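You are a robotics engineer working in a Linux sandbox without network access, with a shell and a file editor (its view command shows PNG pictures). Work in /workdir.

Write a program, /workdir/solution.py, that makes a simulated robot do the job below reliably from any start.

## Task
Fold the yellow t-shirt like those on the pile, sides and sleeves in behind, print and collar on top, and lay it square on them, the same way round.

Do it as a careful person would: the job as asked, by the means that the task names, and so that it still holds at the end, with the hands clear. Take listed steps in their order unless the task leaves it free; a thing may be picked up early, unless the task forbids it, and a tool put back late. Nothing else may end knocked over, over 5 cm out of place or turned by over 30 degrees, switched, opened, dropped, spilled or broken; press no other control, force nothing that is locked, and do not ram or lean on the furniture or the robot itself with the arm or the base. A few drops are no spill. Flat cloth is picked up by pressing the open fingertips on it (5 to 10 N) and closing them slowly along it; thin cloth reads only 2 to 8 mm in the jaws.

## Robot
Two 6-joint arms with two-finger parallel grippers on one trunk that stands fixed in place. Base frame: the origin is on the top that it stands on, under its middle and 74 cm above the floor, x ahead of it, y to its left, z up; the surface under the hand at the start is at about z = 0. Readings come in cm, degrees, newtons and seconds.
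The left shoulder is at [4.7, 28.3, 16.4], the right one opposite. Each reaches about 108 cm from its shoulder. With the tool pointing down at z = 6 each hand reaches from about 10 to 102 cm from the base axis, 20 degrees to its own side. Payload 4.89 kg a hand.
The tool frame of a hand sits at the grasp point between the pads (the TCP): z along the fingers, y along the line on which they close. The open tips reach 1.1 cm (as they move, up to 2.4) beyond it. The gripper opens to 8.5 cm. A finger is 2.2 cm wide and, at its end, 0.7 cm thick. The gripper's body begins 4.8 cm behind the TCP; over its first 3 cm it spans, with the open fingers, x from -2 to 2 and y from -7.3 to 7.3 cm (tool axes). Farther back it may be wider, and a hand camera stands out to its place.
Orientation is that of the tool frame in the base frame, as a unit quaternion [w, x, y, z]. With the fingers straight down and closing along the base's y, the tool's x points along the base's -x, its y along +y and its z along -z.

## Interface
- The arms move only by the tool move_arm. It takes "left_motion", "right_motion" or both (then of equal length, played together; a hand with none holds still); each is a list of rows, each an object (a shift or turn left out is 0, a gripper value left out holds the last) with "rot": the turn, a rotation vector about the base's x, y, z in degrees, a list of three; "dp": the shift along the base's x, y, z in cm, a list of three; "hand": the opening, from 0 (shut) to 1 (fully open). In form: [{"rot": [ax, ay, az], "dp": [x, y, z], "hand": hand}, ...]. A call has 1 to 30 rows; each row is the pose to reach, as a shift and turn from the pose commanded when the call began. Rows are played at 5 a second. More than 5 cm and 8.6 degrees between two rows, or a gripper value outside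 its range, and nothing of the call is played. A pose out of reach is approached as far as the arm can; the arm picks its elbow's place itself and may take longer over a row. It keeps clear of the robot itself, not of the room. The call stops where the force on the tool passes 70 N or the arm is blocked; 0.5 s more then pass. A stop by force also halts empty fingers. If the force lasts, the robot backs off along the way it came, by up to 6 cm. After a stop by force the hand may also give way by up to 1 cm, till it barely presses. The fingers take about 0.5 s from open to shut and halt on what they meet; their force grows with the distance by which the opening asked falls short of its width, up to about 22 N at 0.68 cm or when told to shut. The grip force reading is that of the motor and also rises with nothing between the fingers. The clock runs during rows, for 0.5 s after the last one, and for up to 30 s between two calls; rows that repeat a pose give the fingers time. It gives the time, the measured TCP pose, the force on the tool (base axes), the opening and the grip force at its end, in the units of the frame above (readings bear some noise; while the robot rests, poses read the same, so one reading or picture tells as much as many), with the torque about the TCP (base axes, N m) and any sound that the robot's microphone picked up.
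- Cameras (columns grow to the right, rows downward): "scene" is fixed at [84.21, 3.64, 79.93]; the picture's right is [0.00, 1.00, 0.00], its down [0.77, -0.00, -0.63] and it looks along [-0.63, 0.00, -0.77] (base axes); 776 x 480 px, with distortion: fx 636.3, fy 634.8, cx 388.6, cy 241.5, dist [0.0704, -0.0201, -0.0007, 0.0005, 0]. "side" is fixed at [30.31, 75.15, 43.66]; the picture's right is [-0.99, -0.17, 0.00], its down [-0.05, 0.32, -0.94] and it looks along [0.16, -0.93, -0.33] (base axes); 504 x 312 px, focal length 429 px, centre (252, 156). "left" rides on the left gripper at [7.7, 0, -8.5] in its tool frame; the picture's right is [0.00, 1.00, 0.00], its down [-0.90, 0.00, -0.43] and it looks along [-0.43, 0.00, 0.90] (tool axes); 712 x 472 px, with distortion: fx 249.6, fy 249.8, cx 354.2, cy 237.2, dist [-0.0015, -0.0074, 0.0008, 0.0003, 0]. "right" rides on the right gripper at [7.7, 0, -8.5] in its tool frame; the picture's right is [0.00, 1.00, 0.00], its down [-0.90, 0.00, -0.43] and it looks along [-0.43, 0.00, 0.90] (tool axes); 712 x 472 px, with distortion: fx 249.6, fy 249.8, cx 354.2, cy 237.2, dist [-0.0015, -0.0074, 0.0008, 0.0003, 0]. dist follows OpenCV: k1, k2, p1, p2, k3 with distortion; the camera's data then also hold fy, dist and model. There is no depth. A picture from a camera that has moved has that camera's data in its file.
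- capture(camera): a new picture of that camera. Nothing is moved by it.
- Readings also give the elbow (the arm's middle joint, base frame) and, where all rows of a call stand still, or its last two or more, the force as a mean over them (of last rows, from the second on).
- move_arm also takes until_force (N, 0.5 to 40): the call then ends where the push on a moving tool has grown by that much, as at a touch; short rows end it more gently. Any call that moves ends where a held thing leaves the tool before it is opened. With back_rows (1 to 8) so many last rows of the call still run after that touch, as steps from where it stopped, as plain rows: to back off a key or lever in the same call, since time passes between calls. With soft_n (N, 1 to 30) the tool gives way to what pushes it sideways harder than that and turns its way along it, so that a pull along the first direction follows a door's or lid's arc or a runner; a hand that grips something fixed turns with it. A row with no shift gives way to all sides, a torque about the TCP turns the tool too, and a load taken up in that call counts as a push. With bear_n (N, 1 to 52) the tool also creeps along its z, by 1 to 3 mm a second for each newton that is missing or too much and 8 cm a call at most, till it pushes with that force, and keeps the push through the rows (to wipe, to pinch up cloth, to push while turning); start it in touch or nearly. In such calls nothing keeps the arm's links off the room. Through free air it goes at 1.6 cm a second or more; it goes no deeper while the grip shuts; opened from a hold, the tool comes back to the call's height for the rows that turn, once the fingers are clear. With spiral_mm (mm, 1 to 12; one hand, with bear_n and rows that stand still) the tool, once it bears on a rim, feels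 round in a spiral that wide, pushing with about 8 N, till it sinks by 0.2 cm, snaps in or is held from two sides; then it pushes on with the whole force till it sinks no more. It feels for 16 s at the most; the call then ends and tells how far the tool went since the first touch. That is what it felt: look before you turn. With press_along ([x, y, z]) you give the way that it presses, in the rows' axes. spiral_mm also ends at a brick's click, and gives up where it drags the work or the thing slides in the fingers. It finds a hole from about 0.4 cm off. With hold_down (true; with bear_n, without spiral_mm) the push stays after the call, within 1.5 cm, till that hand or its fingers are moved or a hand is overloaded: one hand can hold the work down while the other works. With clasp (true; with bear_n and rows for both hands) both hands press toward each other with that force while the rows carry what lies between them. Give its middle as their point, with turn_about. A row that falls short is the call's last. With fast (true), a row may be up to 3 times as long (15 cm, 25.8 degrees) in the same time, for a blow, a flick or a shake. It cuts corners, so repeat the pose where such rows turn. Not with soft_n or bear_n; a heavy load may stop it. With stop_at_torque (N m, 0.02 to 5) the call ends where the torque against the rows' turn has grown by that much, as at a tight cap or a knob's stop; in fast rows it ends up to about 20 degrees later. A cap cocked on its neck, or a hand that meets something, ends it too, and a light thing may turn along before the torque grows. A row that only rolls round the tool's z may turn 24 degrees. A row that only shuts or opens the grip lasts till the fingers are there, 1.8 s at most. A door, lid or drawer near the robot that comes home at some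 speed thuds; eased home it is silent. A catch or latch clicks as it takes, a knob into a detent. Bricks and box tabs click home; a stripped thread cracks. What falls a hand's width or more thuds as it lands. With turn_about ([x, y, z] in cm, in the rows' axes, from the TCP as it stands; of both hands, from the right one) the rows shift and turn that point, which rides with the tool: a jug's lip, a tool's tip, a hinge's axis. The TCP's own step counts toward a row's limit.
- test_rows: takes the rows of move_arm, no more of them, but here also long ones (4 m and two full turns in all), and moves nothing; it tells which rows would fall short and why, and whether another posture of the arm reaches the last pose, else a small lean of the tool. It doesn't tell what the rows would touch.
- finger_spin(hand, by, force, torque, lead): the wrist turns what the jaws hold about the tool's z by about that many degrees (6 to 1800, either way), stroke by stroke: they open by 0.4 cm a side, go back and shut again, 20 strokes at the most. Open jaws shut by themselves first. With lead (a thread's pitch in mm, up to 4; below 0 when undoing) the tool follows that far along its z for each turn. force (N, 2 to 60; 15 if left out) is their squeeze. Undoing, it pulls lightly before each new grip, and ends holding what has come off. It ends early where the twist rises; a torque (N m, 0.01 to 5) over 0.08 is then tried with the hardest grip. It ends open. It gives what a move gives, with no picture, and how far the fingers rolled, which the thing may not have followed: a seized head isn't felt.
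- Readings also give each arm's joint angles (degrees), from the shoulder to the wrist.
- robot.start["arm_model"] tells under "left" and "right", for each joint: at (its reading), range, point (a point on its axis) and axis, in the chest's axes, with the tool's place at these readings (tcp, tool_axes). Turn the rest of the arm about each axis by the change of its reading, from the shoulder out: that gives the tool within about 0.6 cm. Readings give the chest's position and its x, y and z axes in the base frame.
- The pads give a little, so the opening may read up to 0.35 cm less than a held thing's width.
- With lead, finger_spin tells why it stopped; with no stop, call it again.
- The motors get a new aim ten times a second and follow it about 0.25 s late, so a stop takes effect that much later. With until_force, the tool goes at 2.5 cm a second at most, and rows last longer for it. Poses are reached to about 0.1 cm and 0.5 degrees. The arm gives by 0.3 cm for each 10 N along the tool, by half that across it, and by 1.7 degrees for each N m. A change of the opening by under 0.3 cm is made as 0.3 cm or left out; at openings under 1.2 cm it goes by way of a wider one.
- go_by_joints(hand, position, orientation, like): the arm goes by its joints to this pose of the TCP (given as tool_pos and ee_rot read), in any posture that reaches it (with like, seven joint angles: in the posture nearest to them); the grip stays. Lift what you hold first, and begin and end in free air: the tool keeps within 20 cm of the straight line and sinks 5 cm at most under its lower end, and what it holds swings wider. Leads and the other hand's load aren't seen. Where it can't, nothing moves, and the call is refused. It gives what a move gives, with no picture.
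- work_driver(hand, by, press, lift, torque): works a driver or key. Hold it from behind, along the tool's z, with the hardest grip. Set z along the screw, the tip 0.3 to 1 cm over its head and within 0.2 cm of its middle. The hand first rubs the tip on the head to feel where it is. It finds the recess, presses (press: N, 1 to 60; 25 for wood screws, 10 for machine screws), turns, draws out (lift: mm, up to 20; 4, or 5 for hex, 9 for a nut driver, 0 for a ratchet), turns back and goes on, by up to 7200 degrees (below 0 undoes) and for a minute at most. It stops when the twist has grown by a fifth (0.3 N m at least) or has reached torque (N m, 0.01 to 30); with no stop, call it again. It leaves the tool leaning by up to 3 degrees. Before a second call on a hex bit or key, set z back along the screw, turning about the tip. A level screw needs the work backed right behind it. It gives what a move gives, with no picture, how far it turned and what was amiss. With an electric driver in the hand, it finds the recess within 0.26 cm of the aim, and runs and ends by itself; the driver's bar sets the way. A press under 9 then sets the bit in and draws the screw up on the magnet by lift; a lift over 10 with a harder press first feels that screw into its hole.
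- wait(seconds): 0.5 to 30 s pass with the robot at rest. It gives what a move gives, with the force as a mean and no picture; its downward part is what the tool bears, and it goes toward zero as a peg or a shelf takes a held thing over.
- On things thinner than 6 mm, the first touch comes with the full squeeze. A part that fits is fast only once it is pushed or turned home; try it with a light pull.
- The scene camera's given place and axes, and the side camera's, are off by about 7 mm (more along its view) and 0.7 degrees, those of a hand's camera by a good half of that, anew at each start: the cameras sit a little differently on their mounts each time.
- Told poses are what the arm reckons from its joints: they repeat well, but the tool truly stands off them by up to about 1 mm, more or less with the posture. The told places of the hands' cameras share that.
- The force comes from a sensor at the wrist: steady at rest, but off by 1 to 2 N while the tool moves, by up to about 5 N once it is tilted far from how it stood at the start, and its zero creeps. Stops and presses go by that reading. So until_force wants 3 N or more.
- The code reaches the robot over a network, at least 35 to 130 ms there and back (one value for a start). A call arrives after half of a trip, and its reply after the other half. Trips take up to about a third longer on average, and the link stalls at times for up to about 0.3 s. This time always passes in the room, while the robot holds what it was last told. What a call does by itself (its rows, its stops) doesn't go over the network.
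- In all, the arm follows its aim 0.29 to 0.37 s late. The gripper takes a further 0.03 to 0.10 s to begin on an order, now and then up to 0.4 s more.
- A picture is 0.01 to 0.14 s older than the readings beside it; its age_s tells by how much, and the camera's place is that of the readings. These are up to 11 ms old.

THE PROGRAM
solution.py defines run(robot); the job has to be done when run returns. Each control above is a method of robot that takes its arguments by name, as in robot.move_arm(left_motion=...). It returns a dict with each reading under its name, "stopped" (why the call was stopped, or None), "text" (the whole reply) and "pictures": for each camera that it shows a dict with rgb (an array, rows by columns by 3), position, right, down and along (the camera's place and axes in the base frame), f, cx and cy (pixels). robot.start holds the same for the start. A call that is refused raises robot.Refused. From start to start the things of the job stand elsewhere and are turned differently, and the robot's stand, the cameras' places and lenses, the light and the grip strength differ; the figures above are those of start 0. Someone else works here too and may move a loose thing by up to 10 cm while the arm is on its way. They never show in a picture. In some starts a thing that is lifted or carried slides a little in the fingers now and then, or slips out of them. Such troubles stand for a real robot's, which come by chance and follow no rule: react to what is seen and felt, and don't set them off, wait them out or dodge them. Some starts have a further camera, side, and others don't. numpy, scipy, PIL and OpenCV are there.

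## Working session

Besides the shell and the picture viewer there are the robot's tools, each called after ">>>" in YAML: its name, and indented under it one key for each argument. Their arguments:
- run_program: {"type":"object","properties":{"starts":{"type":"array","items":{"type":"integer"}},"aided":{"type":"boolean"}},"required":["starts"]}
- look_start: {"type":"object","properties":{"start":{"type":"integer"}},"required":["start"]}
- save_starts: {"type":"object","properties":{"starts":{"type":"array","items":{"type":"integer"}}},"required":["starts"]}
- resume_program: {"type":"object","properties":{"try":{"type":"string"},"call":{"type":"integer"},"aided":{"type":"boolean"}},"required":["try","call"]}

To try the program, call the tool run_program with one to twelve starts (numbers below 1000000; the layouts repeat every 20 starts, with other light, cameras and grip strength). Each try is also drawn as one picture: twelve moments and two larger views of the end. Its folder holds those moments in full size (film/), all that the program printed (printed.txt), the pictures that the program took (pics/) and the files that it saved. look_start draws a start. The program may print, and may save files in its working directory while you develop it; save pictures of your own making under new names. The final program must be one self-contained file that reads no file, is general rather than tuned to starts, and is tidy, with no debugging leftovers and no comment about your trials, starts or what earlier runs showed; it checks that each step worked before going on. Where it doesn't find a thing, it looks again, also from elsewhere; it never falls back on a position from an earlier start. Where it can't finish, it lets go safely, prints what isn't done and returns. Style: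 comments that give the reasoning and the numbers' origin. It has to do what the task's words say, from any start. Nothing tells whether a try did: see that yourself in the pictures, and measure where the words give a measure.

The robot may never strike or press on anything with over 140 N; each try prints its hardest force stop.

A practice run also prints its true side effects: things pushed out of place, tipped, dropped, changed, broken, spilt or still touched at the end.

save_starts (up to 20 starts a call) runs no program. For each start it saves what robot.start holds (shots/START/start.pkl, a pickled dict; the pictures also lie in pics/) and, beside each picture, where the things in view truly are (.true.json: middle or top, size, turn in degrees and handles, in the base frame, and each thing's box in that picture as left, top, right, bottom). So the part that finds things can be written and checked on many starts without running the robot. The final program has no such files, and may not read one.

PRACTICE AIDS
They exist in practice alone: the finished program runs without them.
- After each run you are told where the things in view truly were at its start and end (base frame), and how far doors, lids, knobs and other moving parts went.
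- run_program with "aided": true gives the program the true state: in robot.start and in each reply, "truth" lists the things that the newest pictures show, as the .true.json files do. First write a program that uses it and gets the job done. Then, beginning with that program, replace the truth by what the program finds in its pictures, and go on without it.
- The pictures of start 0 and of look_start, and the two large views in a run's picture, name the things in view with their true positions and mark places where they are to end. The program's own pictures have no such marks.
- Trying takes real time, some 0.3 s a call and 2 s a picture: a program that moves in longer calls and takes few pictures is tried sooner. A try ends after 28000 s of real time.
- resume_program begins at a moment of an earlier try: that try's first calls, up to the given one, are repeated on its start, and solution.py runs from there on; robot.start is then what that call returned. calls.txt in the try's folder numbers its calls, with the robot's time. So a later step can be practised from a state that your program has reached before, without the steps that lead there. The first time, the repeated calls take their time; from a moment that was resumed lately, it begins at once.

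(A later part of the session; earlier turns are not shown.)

```bash
cd /workdir; cat dev/devlib.py; cat dev/g1.py
```

```text
# ---------------------------------------------------------------- DEV
import builtins, time, traceback
np.set_printoptions(precision=2, suppress=True, linewidth=200, legacy='1.25')
_log = open('log.txt', 'w')
def print(*a): builtins.print(*a, file=_log, flush=True)
def _note(s, options):
    l = s.reading
    import sys
    print(f"[{l['time_s']:.1f}] {sys._getframe(2).f_code.co_name}", *([l['stopped'][:90]] if l.get('stopped') else []), *[f"| {h[0]} {s.now(h)[:4].round(1)} F{np.array(l[h+'_ft_force'])} w{l[h+'_grip_width']} g{l[h+'_gripper_force']}" for h in HANDS])
    if l.get('truth'): s.truth = l['truth']
Arms.note = _note
def things(A, name): return [o for o in getattr(A, 'truth', A.robot.start.get('truth')) if o['name'] == name]
def true_shirt(A):
    sh = things(A, 'yellow t-shirt')[0]; c = np.array(sh['own_corners'])[:, :2]; hem = (c[0] + c[1]) / 2
    return Frame(hem, heading(np.array(sh['neck'][:2]) - hem))
def true_reframe(A):
    sh = things(A, 'yellow t-shirt')[0]; c = np.array(sh['own_corners'][0][:2]); n = np.array(sh['neck'][:2])
    return Frame(n, heading(n - c) - heading([38.55, 15.05])).moved(-38.55)
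def true_pile(A):
    p = max(things(A, 'folded yellow t-shirt'), key=lambda o: o['centre'][2]); return Frame(p['centre'], p['yaw'] + 90)
def report(A, F, tag=''):
    sh = things(A, 'yellow t-shirt')[0]; f = lambda c: np.r_[F.local(c), c[2]].round(1)
    print('   TRUTH', tag, 'own', *[f(c) for c in sh['own_corners']], 'neck', f(sh['neck']), 'top', sh['top_z'], 'open', sh['lies_open'])
def variant(robot):
    xs = [61.69, 53.41, 51.82, 57.56, 66.81, 59.53, 50.09, 56.32, 60.01, 49.88, 65.88, 64.84]
    return int(np.argmin([abs(x - robot.start['left_tool_pos'][0]) for x in xs]))
def run(robot):
    t0 = time.time()
    try: main(robot)
    except Exception: print(traceback.format_exc()[-700:])
    print('real', time.time() - t0)


def project(c, P):
    d = np.asarray(P, float) - np.array(c['position']); z = d @ np.array(c['along']); x = d @ np.array(c['right']) / z; y = d @ np.array(c['down']) / z
    k1, k2, p1, p2, k3 = c.get('dist', [0] * 5); r2 = x * x + y * y; s = 1 + k1 * r2 + k2 * r2 * r2 + k3 * r2 ** 3
    xd = x * s + 2 * p1 * x * y + p2 * (r2 + 2 * x * x); yd = y * s + p1 * (r2 + 2 * y * y) + 2 * p2 * x * y
    bad = (z <= 0) | (r2 > 3.2)
    return np.where(bad, -1e4, c['f'] * xd + c['cx']), np.where(bad, -1e4, c.get('fy', c['f']) * yd + c['cy'])
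def extent(c, F, z, ur=(10, 45), vr=(-14, 14)):
    im = cv2.GaussianBlur(c['rgb'], (0, 0), 0.8).astype('f4'); s = im.sum(2) + 1
    m = (((im[..., 0] - im[..., 2]) / s > 0.09) & ((im[..., 1] - im[..., 2]) / s > 0.11) & (s > 120)).astype('f4')
    U, V = np.meshgrid(np.arange(*ur, 0.1), np.arange(*vr, 0.1), indexing='ij')
    x, y = project(c, np.dstack([F(U, V), U * 0 + z]))
    M = cv2.remap(m, x.astype('f4'), y.astype('f4'), cv2.INTER_LINEAR) > 0.5
    us = U[:, 0][M.sum(1) > 60]; vs = V[0][M.sum(0) > 80]
    return us.min(), us.max(), vs.min(), vs.max()
def sind(a): return np.sin(np.radians(a))
def cosd(a): return np.cos(np.radians(a))
def bite(edge, inward, yaw, inset, tilt=0., z=0., gap=0.8):
    """open and shut pose of a pinch at an edge"""
    w = min(8.4, (inset + gap) / cosd(tilt)); short = 1.3 * (w / JAWS) ** 3
    a = pose(edge + inward * (w / 2 * cosd(tilt) - gap + short * sind(tilt)), z + (w / 2 + 0.7) * sind(tilt) - short * cosd(tilt), yaw, inward * tilt, w)
    b = pose(edge + inward * ((w - 0.25) * cosd(tilt) - gap), z + 0.95 * sind(tilt), yaw, inward * tilt, 0)
    return a, b
def pinch(A, bites, force=7, travel=True):
    if travel: A.travel({h: altered(a, rise=5) for h, (a, b) in bites.items()})
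    A.move({h: altered(a, rise=0.7) for h, (a, b) in bites.items()}, step=2.5)
    A.move({h: [altered(a, rise=0.2)] * 4 for h, (a, b) in bites.items()}, bear_n=force, press_along=[0, 0, -1])
    n = 8; ways = {}
    for h, (a, b) in bites.items():
        b = altered(b, z=b[2] + A.now(h)[2] - a[2]); a = altered(a, z=A.now(h)[2])
        ways[h] = [a + (b - a) * min(1, i / n) for i in range(1, n + 3)]
    A.move(ways, bear_n=force, press_along=[0, 0, -1])
def let_go(A, hands, opening=2.8, back=4.):
    ways = {}
    for h in hands:
        p = A.now(h); tilt = np.linalg.norm(p[4:6]); d = p[4:6] / max(tilt, 1e-6)
        a = altered(p, rise=opening / 2 * sind(tilt) * 0.9, opening=opening)
        b = altered(a, -d * back * cosd(90 - tilt - 20), back * sind(90 - tilt - 20))
        c = altered(b, -d, z=max(HOVER, b[2] + 5), lean=p[4:6] * 0.3)
        ways[h] = [p + (a - p) / 3, p + (a - p) * 2 / 3, a, a, (a + b) / 2, b, c]
    A.move(ways, step=2.5)
def side_plan(F, sg, V):
    near, far = ('left', 'right') if sg > 0 else ('right', 'left')
    ns = -unit(F.yaw + sg * (90 + 31))
    bites = {near: bite(F(27.8, sg * 22.5), ns, F.yaw + sg * 31, V['sins']), far: bite(F(V['uh'], sg * 15.05), -sg * F.v, F.yaw, V['ins'])}
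    ways = {}
    for h, (a, b) in bites.items():
        u, v0 = F.local(b[:2]); v0 = abs(v0); v1 = 2 * V['vf'] - v0 + (V['sloop'] if h == near else V['loop']); rad = (v0 - v1) / 2; ways[h] = []
        for t in np.linspace(0, 1, 15)[1:]:
            y = F.yaw + (sg * 31 * (1 - 2 * t) if h == near else 0)
            ways[h].append(pose(F(u, sg * ((v0 + v1) / 2 + rad * np.cos(np.pi * t))), 0.2 + (rad + 1) * np.sin(np.pi * t) * (V['sh'] if h == near else V['h']) + V['zend'] * t, y, sg * unit(y + 90) * V['tilt'] * t))
    return bites, ways
def half_plan(F, V):
    bites = {h: bite(F(0, SIDE[h] * V['hv']), F.u, F.yaw - SIDE[h] * 90, V['hins']) for h in HANDS}; ways = {}
    for h, (a, b) in bites.items():
        u0, v = F.local(b[:2]); u1 = V['hu']; rad = (u1 - u0) / 2
        ways[h] = [pose(F((u0 + u1) / 2 - rad * np.cos(np.pi * t), v), 0.2 + rad * np.sin(np.pi * t) * V['hh'] + 2 * t, b[YAW], -F.u * V['htilt'] * t) for t in np.linspace(0, 1, 23)[1:]]
    return bites, ways
def fold(A, plan):
    bites, ways = plan
    pinch(A, bites); A.move(ways); let_go(A, ways)
def turn_plan(B, W, G, top, V, s=-1, us=None):
    """s: the side that is held"""
    us = us or {'right': (V['un'], 0), 'left': (V['uf'], 180)}
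    bites = {h: bite(B(u, s * W / 2), -s * B.v, B.yaw + y, V['pins'], V['ptilt']) for h, (u, y) in us.items()}
    L = W - V['pins'] + V['dl']; H = L + top + 2.5; lift, carry, lay = {}, {}, {}; dy = wrap(G.yaw - B.yaw)
    for h, (u, y) in us.items():
        v = B.local(bites[h][1][:2])[1]; v0 = s * (W / 2 + V['over']); v1 = s * (W / 2 - L)
        lift[h] = [pose(B(u, v - s * L * 0.6 * (1 - cosd(a))), 0.4 + H * sind(a), B.yaw + y, -s * B.v * V['ptilt'] * (1 - a / 90)) for a in np.linspace(0, 90, 11)[1:]]
        lay[h] = [pose(G(u, v0 + (v1 - v0) * sind(a)), top + V['lz'] + (L + V['dz'] - V['lz']) * cosd(a), B.yaw + dy + y, s * G.v * (V['ltilt0'] + (V['ltilt'] - V['ltilt0']) * a / 90)) for a in np.linspace(0, 90, 16)]
        carry[h] = [altered(lay[h][0], z=H), lay[h][0]]
    return bites, lift, carry, lay
def page_turn(A, plan):
    bites, lift, carry, lay = plan
    pinch(A, bites); [A.picture(h) for h in bites]
    A.move(lift); A.picture('side'); A.move(carry, step=3); A.picture('side'); A.move(lay); A.picture('side'); A.picture('right')
    let_go(A, lay)
def carry_plan(B, W, G, top, V):
    bites = {h: bite(B(V['um'], SIDE[h] * W / 2), -SIDE[h] * B.v, B.yaw, V['cins'], V['ctilt']) for h in HANDS}; lift, carry = {}, {}; dy = wrap(G.yaw - B.yaw)
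    for h, (a, b) in bites.items():
        u, v = B.local(b[:2]); at = lambda Fr, z: pose(Fr(u, v + SIDE[h] * V['spread']), z, Fr.yaw, -SIDE[h] * Fr.v * V['ctilt2'])
        lift[h] = [at(B, top + V['ch'])]
        carry[h] = [at(Frame(B.origin + t * (G.origin - B.origin), B.yaw + t * dy), top + V['ch']) for t in np.linspace(0, 1, 8)[1:]] + [at(Frame(G.origin, B.yaw + dy), top + V['lz'])]
    return bites, lift, carry
def flat_carry(A, plan):
    bites, lift, carry = plan
    pinch(A, bites); [A.picture(h) for h in bites]
    A.move(lift, step=2); A.picture('side'); A.picture('right'); A.move(carry, step=3); A.picture('right'); let_go(A, carry)
def measure(A, F, u, hand='left', z=1.3):
    s = SIDE[hand]
    A.travel({hand: pose(F(u, 0), 24, F.yaw, -8 * F.u, JAWS), OTHER[hand]: pose(F(u - 5, -s * 26), 22, F.yaw, opening=3)})
    u0, u1, v0, v1 = extent(A.picture(hand), F, z, ur=(u - 16, u + 16)); print('extent', u0, u1, v0, v1)
    return F.moved(u0, (v0 + v1) / 2), u1 - u0, v1 - v0
def final_look(A, P):
    A.travel({'right': pose(P(4, 0), 20, P.yaw, -12 * P.u, JAWS), 'left': pose((35, 15), 22, 0, opening=3)}); A.picture('right')
    A.travel({'right': pose(P(0, 17), 6, P.yaw - 90, -P.v * 30, JAWS)}); A.picture('right')
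    report(A, P, 'end')
BASE = dict(ins=2.7, sins=2.9, vf=9.0, h=0.9, sh=0.5, tilt=40, loop=1.0, sloop=1.8, uh=2.5, zend=1.3, hins=3.0, hv=6.5, hu=33.5, hh=0.8, htilt=30,
            ptilt=30, pins=4.5, un=2.8, uf=15.8, dl=0, over=2, dz=-0.5, lz=1.2, ltilt0=15, ltilt=40, um=10, spread=0, ch=5, cins=4, ctilt=30, ctilt2=45)
```

```bash
cd /workdir; cat dev/g2.py; cat dev/e8.py; cat dev/t4.py; cat dev/t2.py; cat dev/top.py; cat dev/mont.py
```

```text
def edge_of(B, L, W, name):
    """edge middle and inward direction, length across"""
    return {'fold': (B(0, 0), B.u, L), 'right': (B(L / 2, -W / 2), B.v, W), 'left': (B(L / 2, W / 2), -B.v, W)}[name]
def scoop_plan(B, L, W, V):
    e, d, span = edge_of(B, L, W, V['edge']); t = V['ptilt']; w = V['w']; yaw = B.yaw + V['cyaw']
    if V['edge'] == 'fold': hb = bite(B(0, 7.3), B.u, B.yaw - 90, 3.2); lean = -B.v * 25 - B.u * 10
    else: hb = bite(B(0, -6.5), B.u, B.yaw - 90, 3.2); lean = B.u * 25 - B.v * 15
    up = altered(hb[1], B.u * V['hfwd'], z=V['hz'], lean=lean)
    def at(depth, w):   # lower fingertip this far under the edge
        short = 1.3 * (w / JAWS) ** 3
        return pose(e + d * (depth + w / 2 * cosd(t) + short * sind(t)), 0.15 + (w / 2 + 0.7) * sind(t) - short * cosd(t), yaw, d * t, w)
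    return hb, up, [altered(at(-4, w), rise=6), at(-3, w), at(V['depth'], w)], [at(V['depth'], x) for x in np.linspace(w, 0.6, 6)[1:]]
def scoop(A, B, L, W, V):
    hb, up, way, shut = scoop_plan(B, L, W, V)
    A.travel({'right': way[0], 'left': altered(hb[0], rise=5)})
    pinch(A, {'left': hb}, travel=False)
    A.move({'left': [up, up], 'right': way[:2]}, step=2); A.picture('right')
    A.move({'right': way[2]}, step=1.5); A.picture('right')
    A.move({'right': shut + [altered(shut[-1], opening=0)] * 2}); A.picture('right'); A.picture('side')
    A.move({'left': [altered(up, opening=2.5)] * 2 + [altered(up, B.v * 2, rise=6, opening=2.5), altered(up, B.v * 14, z=22, opening=2.5)]})
def hang_plan(p, B, L, W, G, top, V, held):
    e, d, span = edge_of(B, L, W, V['edge']); R = span - held; H = R + top + 3
    lift = [pose(p[:2] + d * R * 0.6 * (1 - cosd(a)), p[2] + (H - p[2]) * sind(a), p[YAW], p[4:6] * (1 - a / 90)) for a in np.linspace(0, 90, 11)[1:]]
    ge, gd, _ = edge_of(G, L, W, {'fold': 'fold', 'right': 'left', 'left': 'right'}[V['edge']])
    yaw = p[YAW] + wrap(G.yaw - B.yaw) + (-180 if V['edge'] == 'fold' else 0)
    a0, a1 = span + V['over'], held + V['end']
    lay = [pose(ge + gd * (a0 + (a1 - a0) * sind(a)), top + V['lz'] + (R + V['dz'] - V['lz']) * cosd(a), yaw, gd * V['ltilt'] * a / 90) for a in np.linspace(0, 90, 17)]
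    return lift, [altered(lift[-1], (lay[0][:2] - lift[-1][:2]) * t, yaw=p[YAW] + (yaw - p[YAW]) * t) for t in (0.33, 0.66, 1)], lay
def hang(A, B, L, W, G, V, held):
    lift, carry, lay = hang_plan(A.now('right'), B, L, W, G, 4.1, V, held)
    A.move({'right': lift}); A.picture('side'); A.picture('right')
    if V['diag']: A.move({'right': [lift[-1]] * 20})
    for p in carry: A.move({'right': p}, step=3)
    A.picture('side'); A.move({'right': lay[:10]}, step=2.5); A.picture('side'); A.move({'right': lay[10:]}, step=2.5); A.picture('side'); A.picture('right')
    let_go(A, ['right'], 3.2, V['back'])
BASE.update(edge='fold', mode='pinch', cyaw=90, w=7.5, depth=4.5, hz=6, hfwd=0.5, over=2, end=0, lz=1.2, dz=-1, ltilt=35, diag=0, back=4.5)
VARS = [dict(ptilt=20, pins=3.5, diag=1), dict(ptilt=30, pins=5.5, diag=1), dict(mode='scoop', ptilt=55, hz=3, depth=3.5, w=8.3, back=6),
        dict(mode='scoop', ptilt=55, hz=4, depth=3.5, w=8.3, back=6, over=4), dict(mode='scoop', ptilt=45, depth=2.5, back=5, hz=3, w=8.3), dict(mode='scoop', ptilt=60, depth=4.5, hz=3.5, w=8.3, back=7),
        dict(edge='right', cyaw=0, ptilt=30, pins=4.5, ltilt=50), dict(edge='right', cyaw=0, ptilt=20, pins=5.5, over=5, ltilt=50), dict(edge='left', cyaw=0, ptilt=30, pins=4.5, first=-1, over=5),
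        dict(edge='right', cyaw=0, mode='scoop', ptilt=55, hz=4, w=8.3, depth=4, back=7, ltilt=60), dict(edge='right', cyaw=0, mode='scoop', ptilt=55, depth=3, back=6, hz=5.5, w=8.3, over=5, ltilt=50), dict(ptilt=40, pins=5, over=5)]
def main(robot):
    A = Arms(robot); F = true_shirt(A); P = true_pile(A)
    V = dict(BASE, **VARS[variant(robot)]); print(VARS[variant(robot)]); s = V.get('first', 1)
    fold(A, side_plan(F, s, V)); report(A, F)
    F = F.moved(-0.55, 0.5 * s)
    fold(A, side_plan(F, -s, V)); report(A, F)
    F = true_shirt(A).moved(-0.3)
    fold(A, half_plan(F, V)); report(A, F)
    B, L, W = measure(A, F, 28); G = P.moved(-9.9)
    if V['mode'] == 'scoop':
        scoop(A, B, L, W, V); held = V['depth'] + 0.3
    else:
        e, d, span = edge_of(B, L, W, V['edge']); b = bite(e, d, B.yaw + V['cyaw'], V['pins'], V['ptilt'])
        A.travel({'right': altered(b[0], rise=5), 'left': pose((30, 35), 22, 0)})
        pinch(A, {'right': b}, travel=False); A.picture('right'); held = V['pins'] * 0.7
    hang(A, B, L, W, G, V, held)
    final_look(A, P)
src=open('dev/t2.py').read(); exec(src[:src.index("if __name__")])
import itertools
def worst(ways):
    m=A.margins({h:np.array(w) for h,w in ways.items()}); k=min(m,key=m.get); return m[k],k
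for s in range(20):
    F,P=layout(s)
    if not P: continue
    out=[]
    # open end, laid away from the robot
    best=(-99,)
    for ls,rs,t0,t1,u0 in itertools.product((0,12,24),(-12,0,12),(0,20,40),(15,30),(-10,)):
        w={h:[pose(P(u0+(7-u0)*sind(a),SIDE[h]*6.7),5.5+14*cosd(a),P.yaw-SIDE[h]*90,-P.u*(t0+(t1-t0)*a/90)-SIDE[h]*P.v*x,1+2*(a>85)) for a in (0,30,60,90)] for h,x in (('left',ls),('right',rs))}
        m,k=worst(w); sc=min(m,1)-0.01*(abs(ls)+abs(rs))
        if sc>best[0]: best=(sc,round(m,1),k,ls,rs,t0,t1)
    out.append(best[1:])
    best=(-99,)
    for ls,rs,cl,cr,u in itertools.product((15,30,45),(0,15,30),(0,180),(0,180),(0,4)):
        w={h:[pose(P(u,SIDE[h]*6.5),z,P.yaw+c,-SIDE[h]*P.v*x,o) for z,o in ((9,1),(5.5,3))] for h,x,c in (('left',ls,cl),('right',rs,cr))}
        m,k=worst(w); sc=min(m,1)+0.01*(min(ls,30)+rs)-0.01*u
        if sc>best[0]: best=(sc,round(m,1),k,ls,rs,cl,cr,u)
    out.append(best[1:])
    print(s,*[' '.join(map(str,o)).ljust(42) for o in out],sep=' | ')
import sys,pickle,json,glob
exec(open('dev/core.py').read()); exec(open('dev/g1.py').read())
class R: pass
def layout(s):
    th={}
    for f in glob.glob(f'shots/{s}/pics/*.true.json'):
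        for o in json.load(open(f))['things']: th[(o['name'],round(o['centre'][2]))]=o
    sh=[o for k,o in th.items() if k[0]=='yellow t-shirt'][0]
    c=np.array(sh['own_corners'])[:,:2]; hem=(c[0]+c[1])/2
    ps=sorted([o for k,o in th.items() if k[0].startswith('folded')],key=lambda o:o['centre'][2])
    return Frame(hem,heading(np.array(sh['neck'][:2])-hem)), (Frame(ps[-1]['centre'],ps[-1]['yaw']+90) if ps else None)
r=R(); r.start=pickle.load(open('shots/0/start.pkl','rb')); A=Arms(r)
def chk(plan):
    b=plan[0]; ways={h:np.vstack([b[h][0],b[h][1]]+[w[h] for w in plan[1:]]) for h in b}
    m=A.margins(rows_through(ways,4)); k=min(m,key=m.get); return f'{k:>13s} {m[k]:5.1f}'
if __name__=='__main__':
  for s in range(20):
    F,P=layout(s); V=BASE; out=[chk(side_plan(F,1,V)),chk(side_plan(F,-1,V)),chk(half_plan(F,V))]
    B=F.moved(18.5)
    if P:
        G=P.moved(-9.9); out+=[chk(turn_plan(B,19,G,4.1,V)),chk(turn_plan(B,19,B,0,V)),chk(carry_plan(B,19,G,4.1,V))]
    print(s,' |'.join(out))
import sys,glob; sys.path.insert(0,'dev')
from vis import *
# usage: top.py run cam index(list, negative from the end) x y yaw u0 u1 v0 v1 z res cols
run,cam=sys.argv[1:3]; idx=[int(i) for i in sys.argv[3].split(',')]; x,y,yaw,u0,u1,v0,v1,z,res,cols=map(float,sys.argv[4:14]); cols=int(cols)
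ims=[]
for i in idx:
  for d in sorted(glob.glob(f'runs/{run}_*'),key=lambda s:int(s.split('start')[-1].split('_')[0])):
    fs=sorted(glob.glob(f'{d}/pics/*_{cam}.png'))
    try: f=fs[i]
    except IndexError: continue
    im=ortho(load(f),[x,y],yaw,(u0,u1),(v0,v1),z=z,res=res); cv2.putText(im,d.split('start')[-1],(30,35),0,0.7,(255,0,0),2); ims.append(im)
while len(ims)%cols: ims.append(np.zeros_like(ims[0]))
save('pics/m.png',np.vstack([np.hstack(ims[i:i+cols]) for i in range(0,len(ims),cols)]))
import sys,cv2,numpy as np,glob,os
# usage: mont.py out cols width files...
out,cols,w=sys.argv[1],int(sys.argv[2]),int(sys.argv[3]); fs=sys.argv[4:]
ims=[]
for f in fs:
    im=cv2.imread(f); h=int(w*im.shape[0]/im.shape[1]); im=cv2.resize(im,(w,h),interpolation=cv2.INTER_AREA if w<im.shape[1] else cv2.INTER_CUBIC)
    cv2.putText(im,'/'.join(f.split('/')[1:2]+f.split('/')[-1:])[:-4],(4,14),0,0.45,(255,255,255),1); ims.append(im)
H=max(i.shape[0] for i in ims); ims=[np.vstack([i,np.zeros((H-i.shape[0],w,3),np.uint8)]) for i in ims]
while len(ims)%cols: ims.append(np.zeros_like(ims[0]))
cv2.imwrite(out,np.vstack([np.hstack(ims[i:i+cols]) for i in range(0,len(ims),cols)]))
```

View /workdir/start0/pics/000_scene.png

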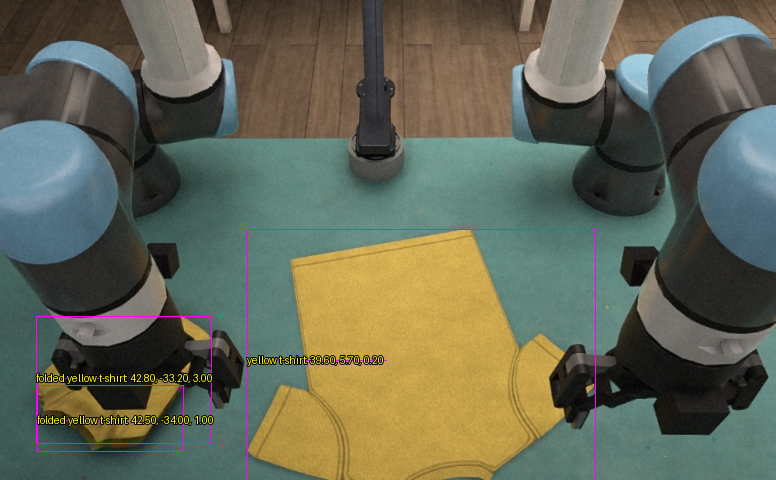

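```bash
cd /workdir; ls runs/014_start140 runs/014_start140/pics; cat runs/014_start140/log.txt | cut -c1-220; cat dev/vis.py; cat shots/0/pics/*scene.true.json | head -150
```

```text
runs/014_start140:
calls.txt
film
film.png
log.txt
pics
printed.txt
solution.py

runs/014_start140/pics:
000_left.json
000_left.png
000_right.json
000_right.png
000_scene.json
000_scene.png
000_side.json
000_side.png
028_left.json
028_left.png
034_right.json
034_right.png
037_side.json
037_side.png
038_right.json
038_right.png
043_side.json
043_side.png
045_side.json
045_side.png
048_side.json
048_side.png
049_right.json
049_right.png
053_right.json
053_right.png
055_right.json
055_right.png
{'edge': 'right', 'cyaw': 0, 'ptilt': 20, 'pins': 5.5, 'over': 5, 'ltilt': 50}
[4.4] travel | l [42.5 28.5  4.9 43.4] F[ 0.  -0.1  0.4] w3.72 g0.1 | r [18.9 15.6  4.9 12.1] F[ 0.4 -0.3  0.1] w3.47 g0.0
[5.6] pinch | l [42.6 28.5  0.6 43.4] F[0.5 0.2 0.2] w3.72 g0.1 | r [19.  15.6  0.6 12.6] F[-0.1 -0.9  0.4] w3.47 g0.0
[7.1] pinch | l [42.6 28.5  0.1 43.3] F[-0.7 -0.8  7.8] w3.75 g0.9 | r [19.  15.6  0.1 12.5] F[0.  0.5 7.3] w3.47 g0.8
[9.9] pinch | l [43.7 27.4  0.2 43.4] F[-0.4  1.8  6.1] w0.39 g14.7 | r [19.3 14.3  0.2 12.5] F[0.4 1.8 6.5] w0.28 g39.0
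[13.5] fold | l [ 48.1   7.1   1.3 -18.1] F[-0.2  0.2 -0.7] w0.36 g13.8 | r [20.6  8.   1.2 12.6] F[-1.5 -1.3 -1.6] w0.28 g38.9
[16.4] let_go | l [ 46.7   2.8  12.  -18.5] F[ 0.3  0.2 -0.7] w2.8 g0.1 | r [21.5  3.5 12.  12.1] F[-0.5 -0.1 -1.1] w2.77 g0.0
   TRUTH  own [ -0.2 -14.6   0.2] [0.1 5.  1.4] [29.9 -2.9  1.4] [ 30.5 -22.5   0.3] neck [38.2  0.7  0.2] top 1.9 open 0.83
[20.8] travel | l [ 24.3 -11.5   4.9  12.5] F[0.1 0.5 0.3] w3.39 g0.0 | r [ 51.3 -13.3   4.9 -18.2] F[-0.2 -0.5  0.4] w3.67 g0.0
[22.0] pinch | l [ 24.4 -11.6   0.6  12.5] F[0.1 0.4 0.1] w3.39 g0.1 | r [ 51.2 -13.3   0.6 -18.6] F[ 0.1 -0.7  0.4] w3.67 g0.0
[23.6] pinch | l [ 24.4 -11.6   0.1  12.5] F[0.2 0.3 8.4] w3.44 g1.2 | r [ 51.3 -13.3   0.1 -18.6] F[-1.  -0.9  6.1] w3.67 g0.5
[26.4] pinch | l [ 24.1 -10.2   0.2  12.5] F[ 0.6 -2.1  7.5] w0.31 g13.3 | r [ 51.8 -11.9   0.2 -18.6] F[-1.1 -2.8  7. ] w0.39 g10.2
[29.9] fold | l [22.6 -3.9  1.3 12.2] F[ 1.7 -0.7  1.1] w0.28 g12.2 | r [47.2  8.4  1.3 43.3] F[ 1.4 -1.9  2. ] w0.36 g8.2
[32.7] let_go | l [21.7  0.4 12.  12.1] F[ 0.4 -0.5 -0.5] w2.83 g0.1 | r [44.1 11.7 12.1 43.4] F[ 0.6 -0.9 -0.6] w2.77 g0.1
   TRUTH  own [ 0.5 -5.5  1.4] [0.7 4.6 1.3] [30.  -3.   1.3] [30.4  3.2  1.3] neck [38.2  0.4  0.2] top 2.4 open 0.59
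[37.2] travel | l [ 18.8   7.9   4.8 -76.2] F[0.8 0.1 0. ] w3.72 g0.2 | r [ 21.9  -4.8   4.8 104. ] F[ 0.  -0.6  0. ] w3.67 g0.0
[38.4] pinch | l [ 18.8   7.8   0.6 -76.2] F[ 0.1 -0.1  0.9] w3.72 g0.1 | r [ 22.   -4.8   0.6 104. ] F[-0.3 -0.8  0.6] w3.67 g0.1
[39.9] pinch | l [ 18.9   7.9   0.2 -76.1] F[0.4 0.6 8.2] w3.75 g1.2 | r [ 21.9  -4.8   0.2 103.3] F[-0.2 -0.9  7.5] w3.72 g1.0
[42.7] pinch | l [ 20.4   8.2   0.4 -76.4] F[-2.4 -0.7  9. ] w0.53 g7.5 | r [ 23.5  -4.4   0.4 103.6] F[-2.5 -0.2  6.1] w0.48 g10.0
[47.9] fold | l [ 50.2  15.6   1.9 -76.5] F[0.  0.7 0.9] w0.53 g6.7 | r [ 53.4   2.9   1.9 104.1] F[-1.1  1.1  0.4] w0.39 g7.3
[50.6] let_go | l [ 54.2  16.6  12.1 -76.4] F[ 0.4  0.2 -0.3] w2.8 g0.0 | r [ 57.3   3.9  12.  104.1] F[-0.4  0.2 -1.1] w2.8 g0.0
   TRUTH  own [36.5 -5.7  0.7] [36.3  5.2  0.7] [29.5 -3.4  1.1] [29.9  2.9  1.4] neck [37.6 -0.1  0.2] top 3.7 open 0.31
[54.4] travel | l [46.5  8.  24.  13.9] F[ 0.4  0.6 -0.5] w8.51 g0.0 | r [ 47.8 -18.4  22.   13.7] F[ 0.3  0.2 -0.3] w3.08 g0.0
extent 17.99999999999998 37.399999999999906 -9.700000000000015 9.399999999999917
[57.6] travel | l [30.  34.9 21.9 -0.2] F[ 0.6 -0.6  0.3] w0.0 g29.5 | r [47.9  0.9  5.8 13.9] F[-1.  -0.1 -0.8] w6.72 g0.0
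[58.7] pinch | l [30.  34.9 22.  -0.2] F[ 1.  -0.4  0.2] w0.0 g29.0 | r [47.9  1.   1.5 13.9] F[-1.3 -0.3 -1.4] w6.72 g0.1
[60.4] pinch | l [30.  34.9 22.  -0.2] F[ 0.3 -0.4  0.4] w0.0 g29.3 | r [48.   0.7  0.4 13.6] F[-2.4 -4.4  6. ] w6.83 g2.8
[63.1] pinch | l [30.  34.9 22.  -0.2] F[ 0.7 -0.4  0.2] w0.0 g28.6 | r [47.3  3.7  0.4 13.8] F[ 0.5 -3.3  6.8] w0.84 g27.6
[66.0] hang | l [30.  34.9 22.  -0.2] F[ 0.8 -0.5  0.3] w0.0 g29.1 | r [45.  12.6 22.  13.9] F[-0.4 -0.7 -0.8] w0.84 g26.7
[68.5] hang | l [30.  34.9 22.  -0.2] F[ 0.4 -0.6 -0.1] w0.0 g28.7 | r [42.  -6.8 22.4  0.2] F[ 0.  -0.2 -1. ] w0.84 g26.8
[70.7] hang | l [30.  34.9 22.  -0.2] F[ 0.7 -0.5  0.3] w0.0 g29.2 | r [ 39.  -26.1  22.3 -14.1] F[ 0.   0.  -0.6] w0.84 g26.5
[72.9] hang | l [30.  34.9 22.  -0.2] F[ 0.5 -0.7  0.5] w0.0 g29.2 | r [ 35.8 -46.   22.3 -28.1] F[ 0.   0.  -0.8] w0.81 g26.3
[76.0] hang | l [30.  34.9 22.  -0.2] F[ 0.8 -0.3  0.1] w0.0 g29.2 | r [ 43.2 -32.1  13.5 -27.8] F[-0.3  0.1  1.2] w0.81 g25.3
[78.3] hang | l [30.  34.9 22.  -0.2] F[ 0.4 -0.5  0.1] w0.0 g28.9 | r [ 45.2 -28.1   5.4 -28. ] F[0.5 0.5 2.8] w0.81 g25.1
[81.6] let_go | l [30.  34.9 22.  -0.2] F[ 0.6 -0.2  0. ] w0.0 g28.6 | r [ 47.7 -23.5  13.  -27.8] F[-0.1 -0.4  0. ] w3.19 g0.0
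[83.8] travel | l [35.  15.  22.  -0.1] F[ 0.5  0.1 -0.1] w3.0 g0.0 | r [ 46.3 -35.1  20.  -28.2] F[-1.   0.1 -0.7] w8.51 g0.2
[87.9] travel | l [35.  15.1 22.  -0.1] F[ 0.4  0.6 -0.1] w3.0 g0.0 | r [  50.9  -18.2    5.9 -118.1] F[0.4 0.1 1.5] w8.51 g0.0
   TRUTH end own [7.7 6.8 5.4] [ 6.8 -7.8  4.2] [ 0.9 -0.1  4.2] [ 1.2 -1.8  4.9] neck [9.2 0.5 4.2] top 8.5 open 0.33
real 555.9759573936462
import numpy as np, cv2, json
def load(f):
    c=json.load(open(f[:-4]+'.json')); c['rgb']=cv2.imread(f)[:,:,::-1].copy(); return c
def project(c,P):
    d=np.asarray(P,float)-np.array(c['position']); z=d@np.array(c['along']); x=d@np.array(c['right'])/z; y=d@np.array(c['down'])/z
    k1,k2,p1,p2,k3=c.get('dist',[0]*5); r2=x*x+y*y; s=1+k1*r2+k2*r2*r2+k3*r2**3
    xd=x*s+2*p1*x*y+p2*(r2+2*x*x); yd=y*s+p1*(r2+2*y*y)+2*p2*x*y
    bad=(z<=0)|(r2>3.2)
    return np.where(bad,-1e4,c['f']*xd+c['cx']), np.where(bad,-1e4,c.get('fy',c['f'])*yd+c['cy'])
def ortho(c,o,yaw,ur,vr,z=0.3,res=15,grid=True):
    # picture: u up, v to the left (as seen from above)
    u=np.array([np.cos(np.radians(yaw)),np.sin(np.radians(yaw))]); v=np.array([-u[1],u[0]])
    U,V=np.meshgrid(np.arange(ur[1],ur[0],-1/res),np.arange(vr[1],vr[0],-1/res),indexing='ij')
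    P=np.dstack([o[0]+U*u[0]+V*v[0],o[1]+U*u[1]+V*v[1],np.full_like(U,z)])
    x,y=project(c,P); im=cv2.remap(c['rgb'],x.astype('f4'),y.astype('f4'),cv2.INTER_CUBIC)
    if grid:
        ov=im.copy()
        for a in range(int(np.ceil(ur[0]/5))*5,int(ur[1])+1,5):
            r=int((ur[1]-a)*res); cv2.line(ov,(0,r),(im.shape[1],r),(255,255,255),1); cv2.putText(im,str(a),(0,r-2),0,0.4,(255,255,255),1);cv2.putText(ov,str(a),(0,r-2),0,0.4,(255,255,255),1)
        for a in range(int(np.ceil(vr[0]/5))*5,int(vr[1])+1,5):
            r=int((vr[1]-a)*res); cv2.line(ov,(r,0),(r,im.shape[0]),(255,255,255),1); cv2.putText(im,str(a),(r+2,12),0,0.4,(255,255,255),1);cv2.putText(ov,str(a),(r+2,12),0,0.4,(255,255,255),1)
        im=cv2.addWeighted(im,0.7,ov,0.3,0)
    return im
def save(f,im): cv2.imwrite(f,np.ascontiguousarray(im[:,:,::-1]))
{"time_s": 0.0, "things": [{"name": "yellow t-shirt", "centre": [39.6, 5.7, 0.2], "corners": [[44.5, 30.4, 0.3], [16.3, 16.0, 0.3], [22.8, -13.4, 0.2], [54.4, -14.6, 0.3]], "top_z": 0.8, "own_corners": [[22.8, -13.4, 0.2], [16.3, 16.0, 0.3], [44.5, 30.4, 0.3], [54.4, -14.6, 0.3]], "lies_open": 1.0, "neck": [57.2, 9.6, 0.2], "box": [247, 229, 595, 486]}, {"name": "folded yellow t-shirt", "centre": [42.8, -33.2, 3.0], "size": [18.0, 19.9, 2.0], "yaw": -118.0, "tilt": 0, "foot_top_z": [2.0, 4.1], "box": [36, 316, 211, 443]}, {"name": "folded yellow t-shirt", "centre": [42.5, -34.0, 1.0], "size": [18.0, 19.9, 2.0], "yaw": -121.0, "tilt": 0, "foot_top_z": [-0.2, 2.2], "box": [37, 385, 183, 451]}, {"name": "silk primula pot", "centre": [74.0, 52.8, 6.5], "size": [8.4, 8.0, 13.1], "yaw": -90.0, "tilt": 0, "foot_top_z": [0.0, 13.1]}]}
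```

```bash
cd /workdir; R=runs/014_start140/pics; python3 dev/mont.py pics/m.png 3 520 $R/028_left.png $R/034_right.png $R/037_side.png $R/038_right.png $R/045_side.png $R/048_side.png $R/049_right.png $R/053_right.png $R/055_right.png; cat runs/014_start140/printed.txt | head -20
```

```text
(no output)
```

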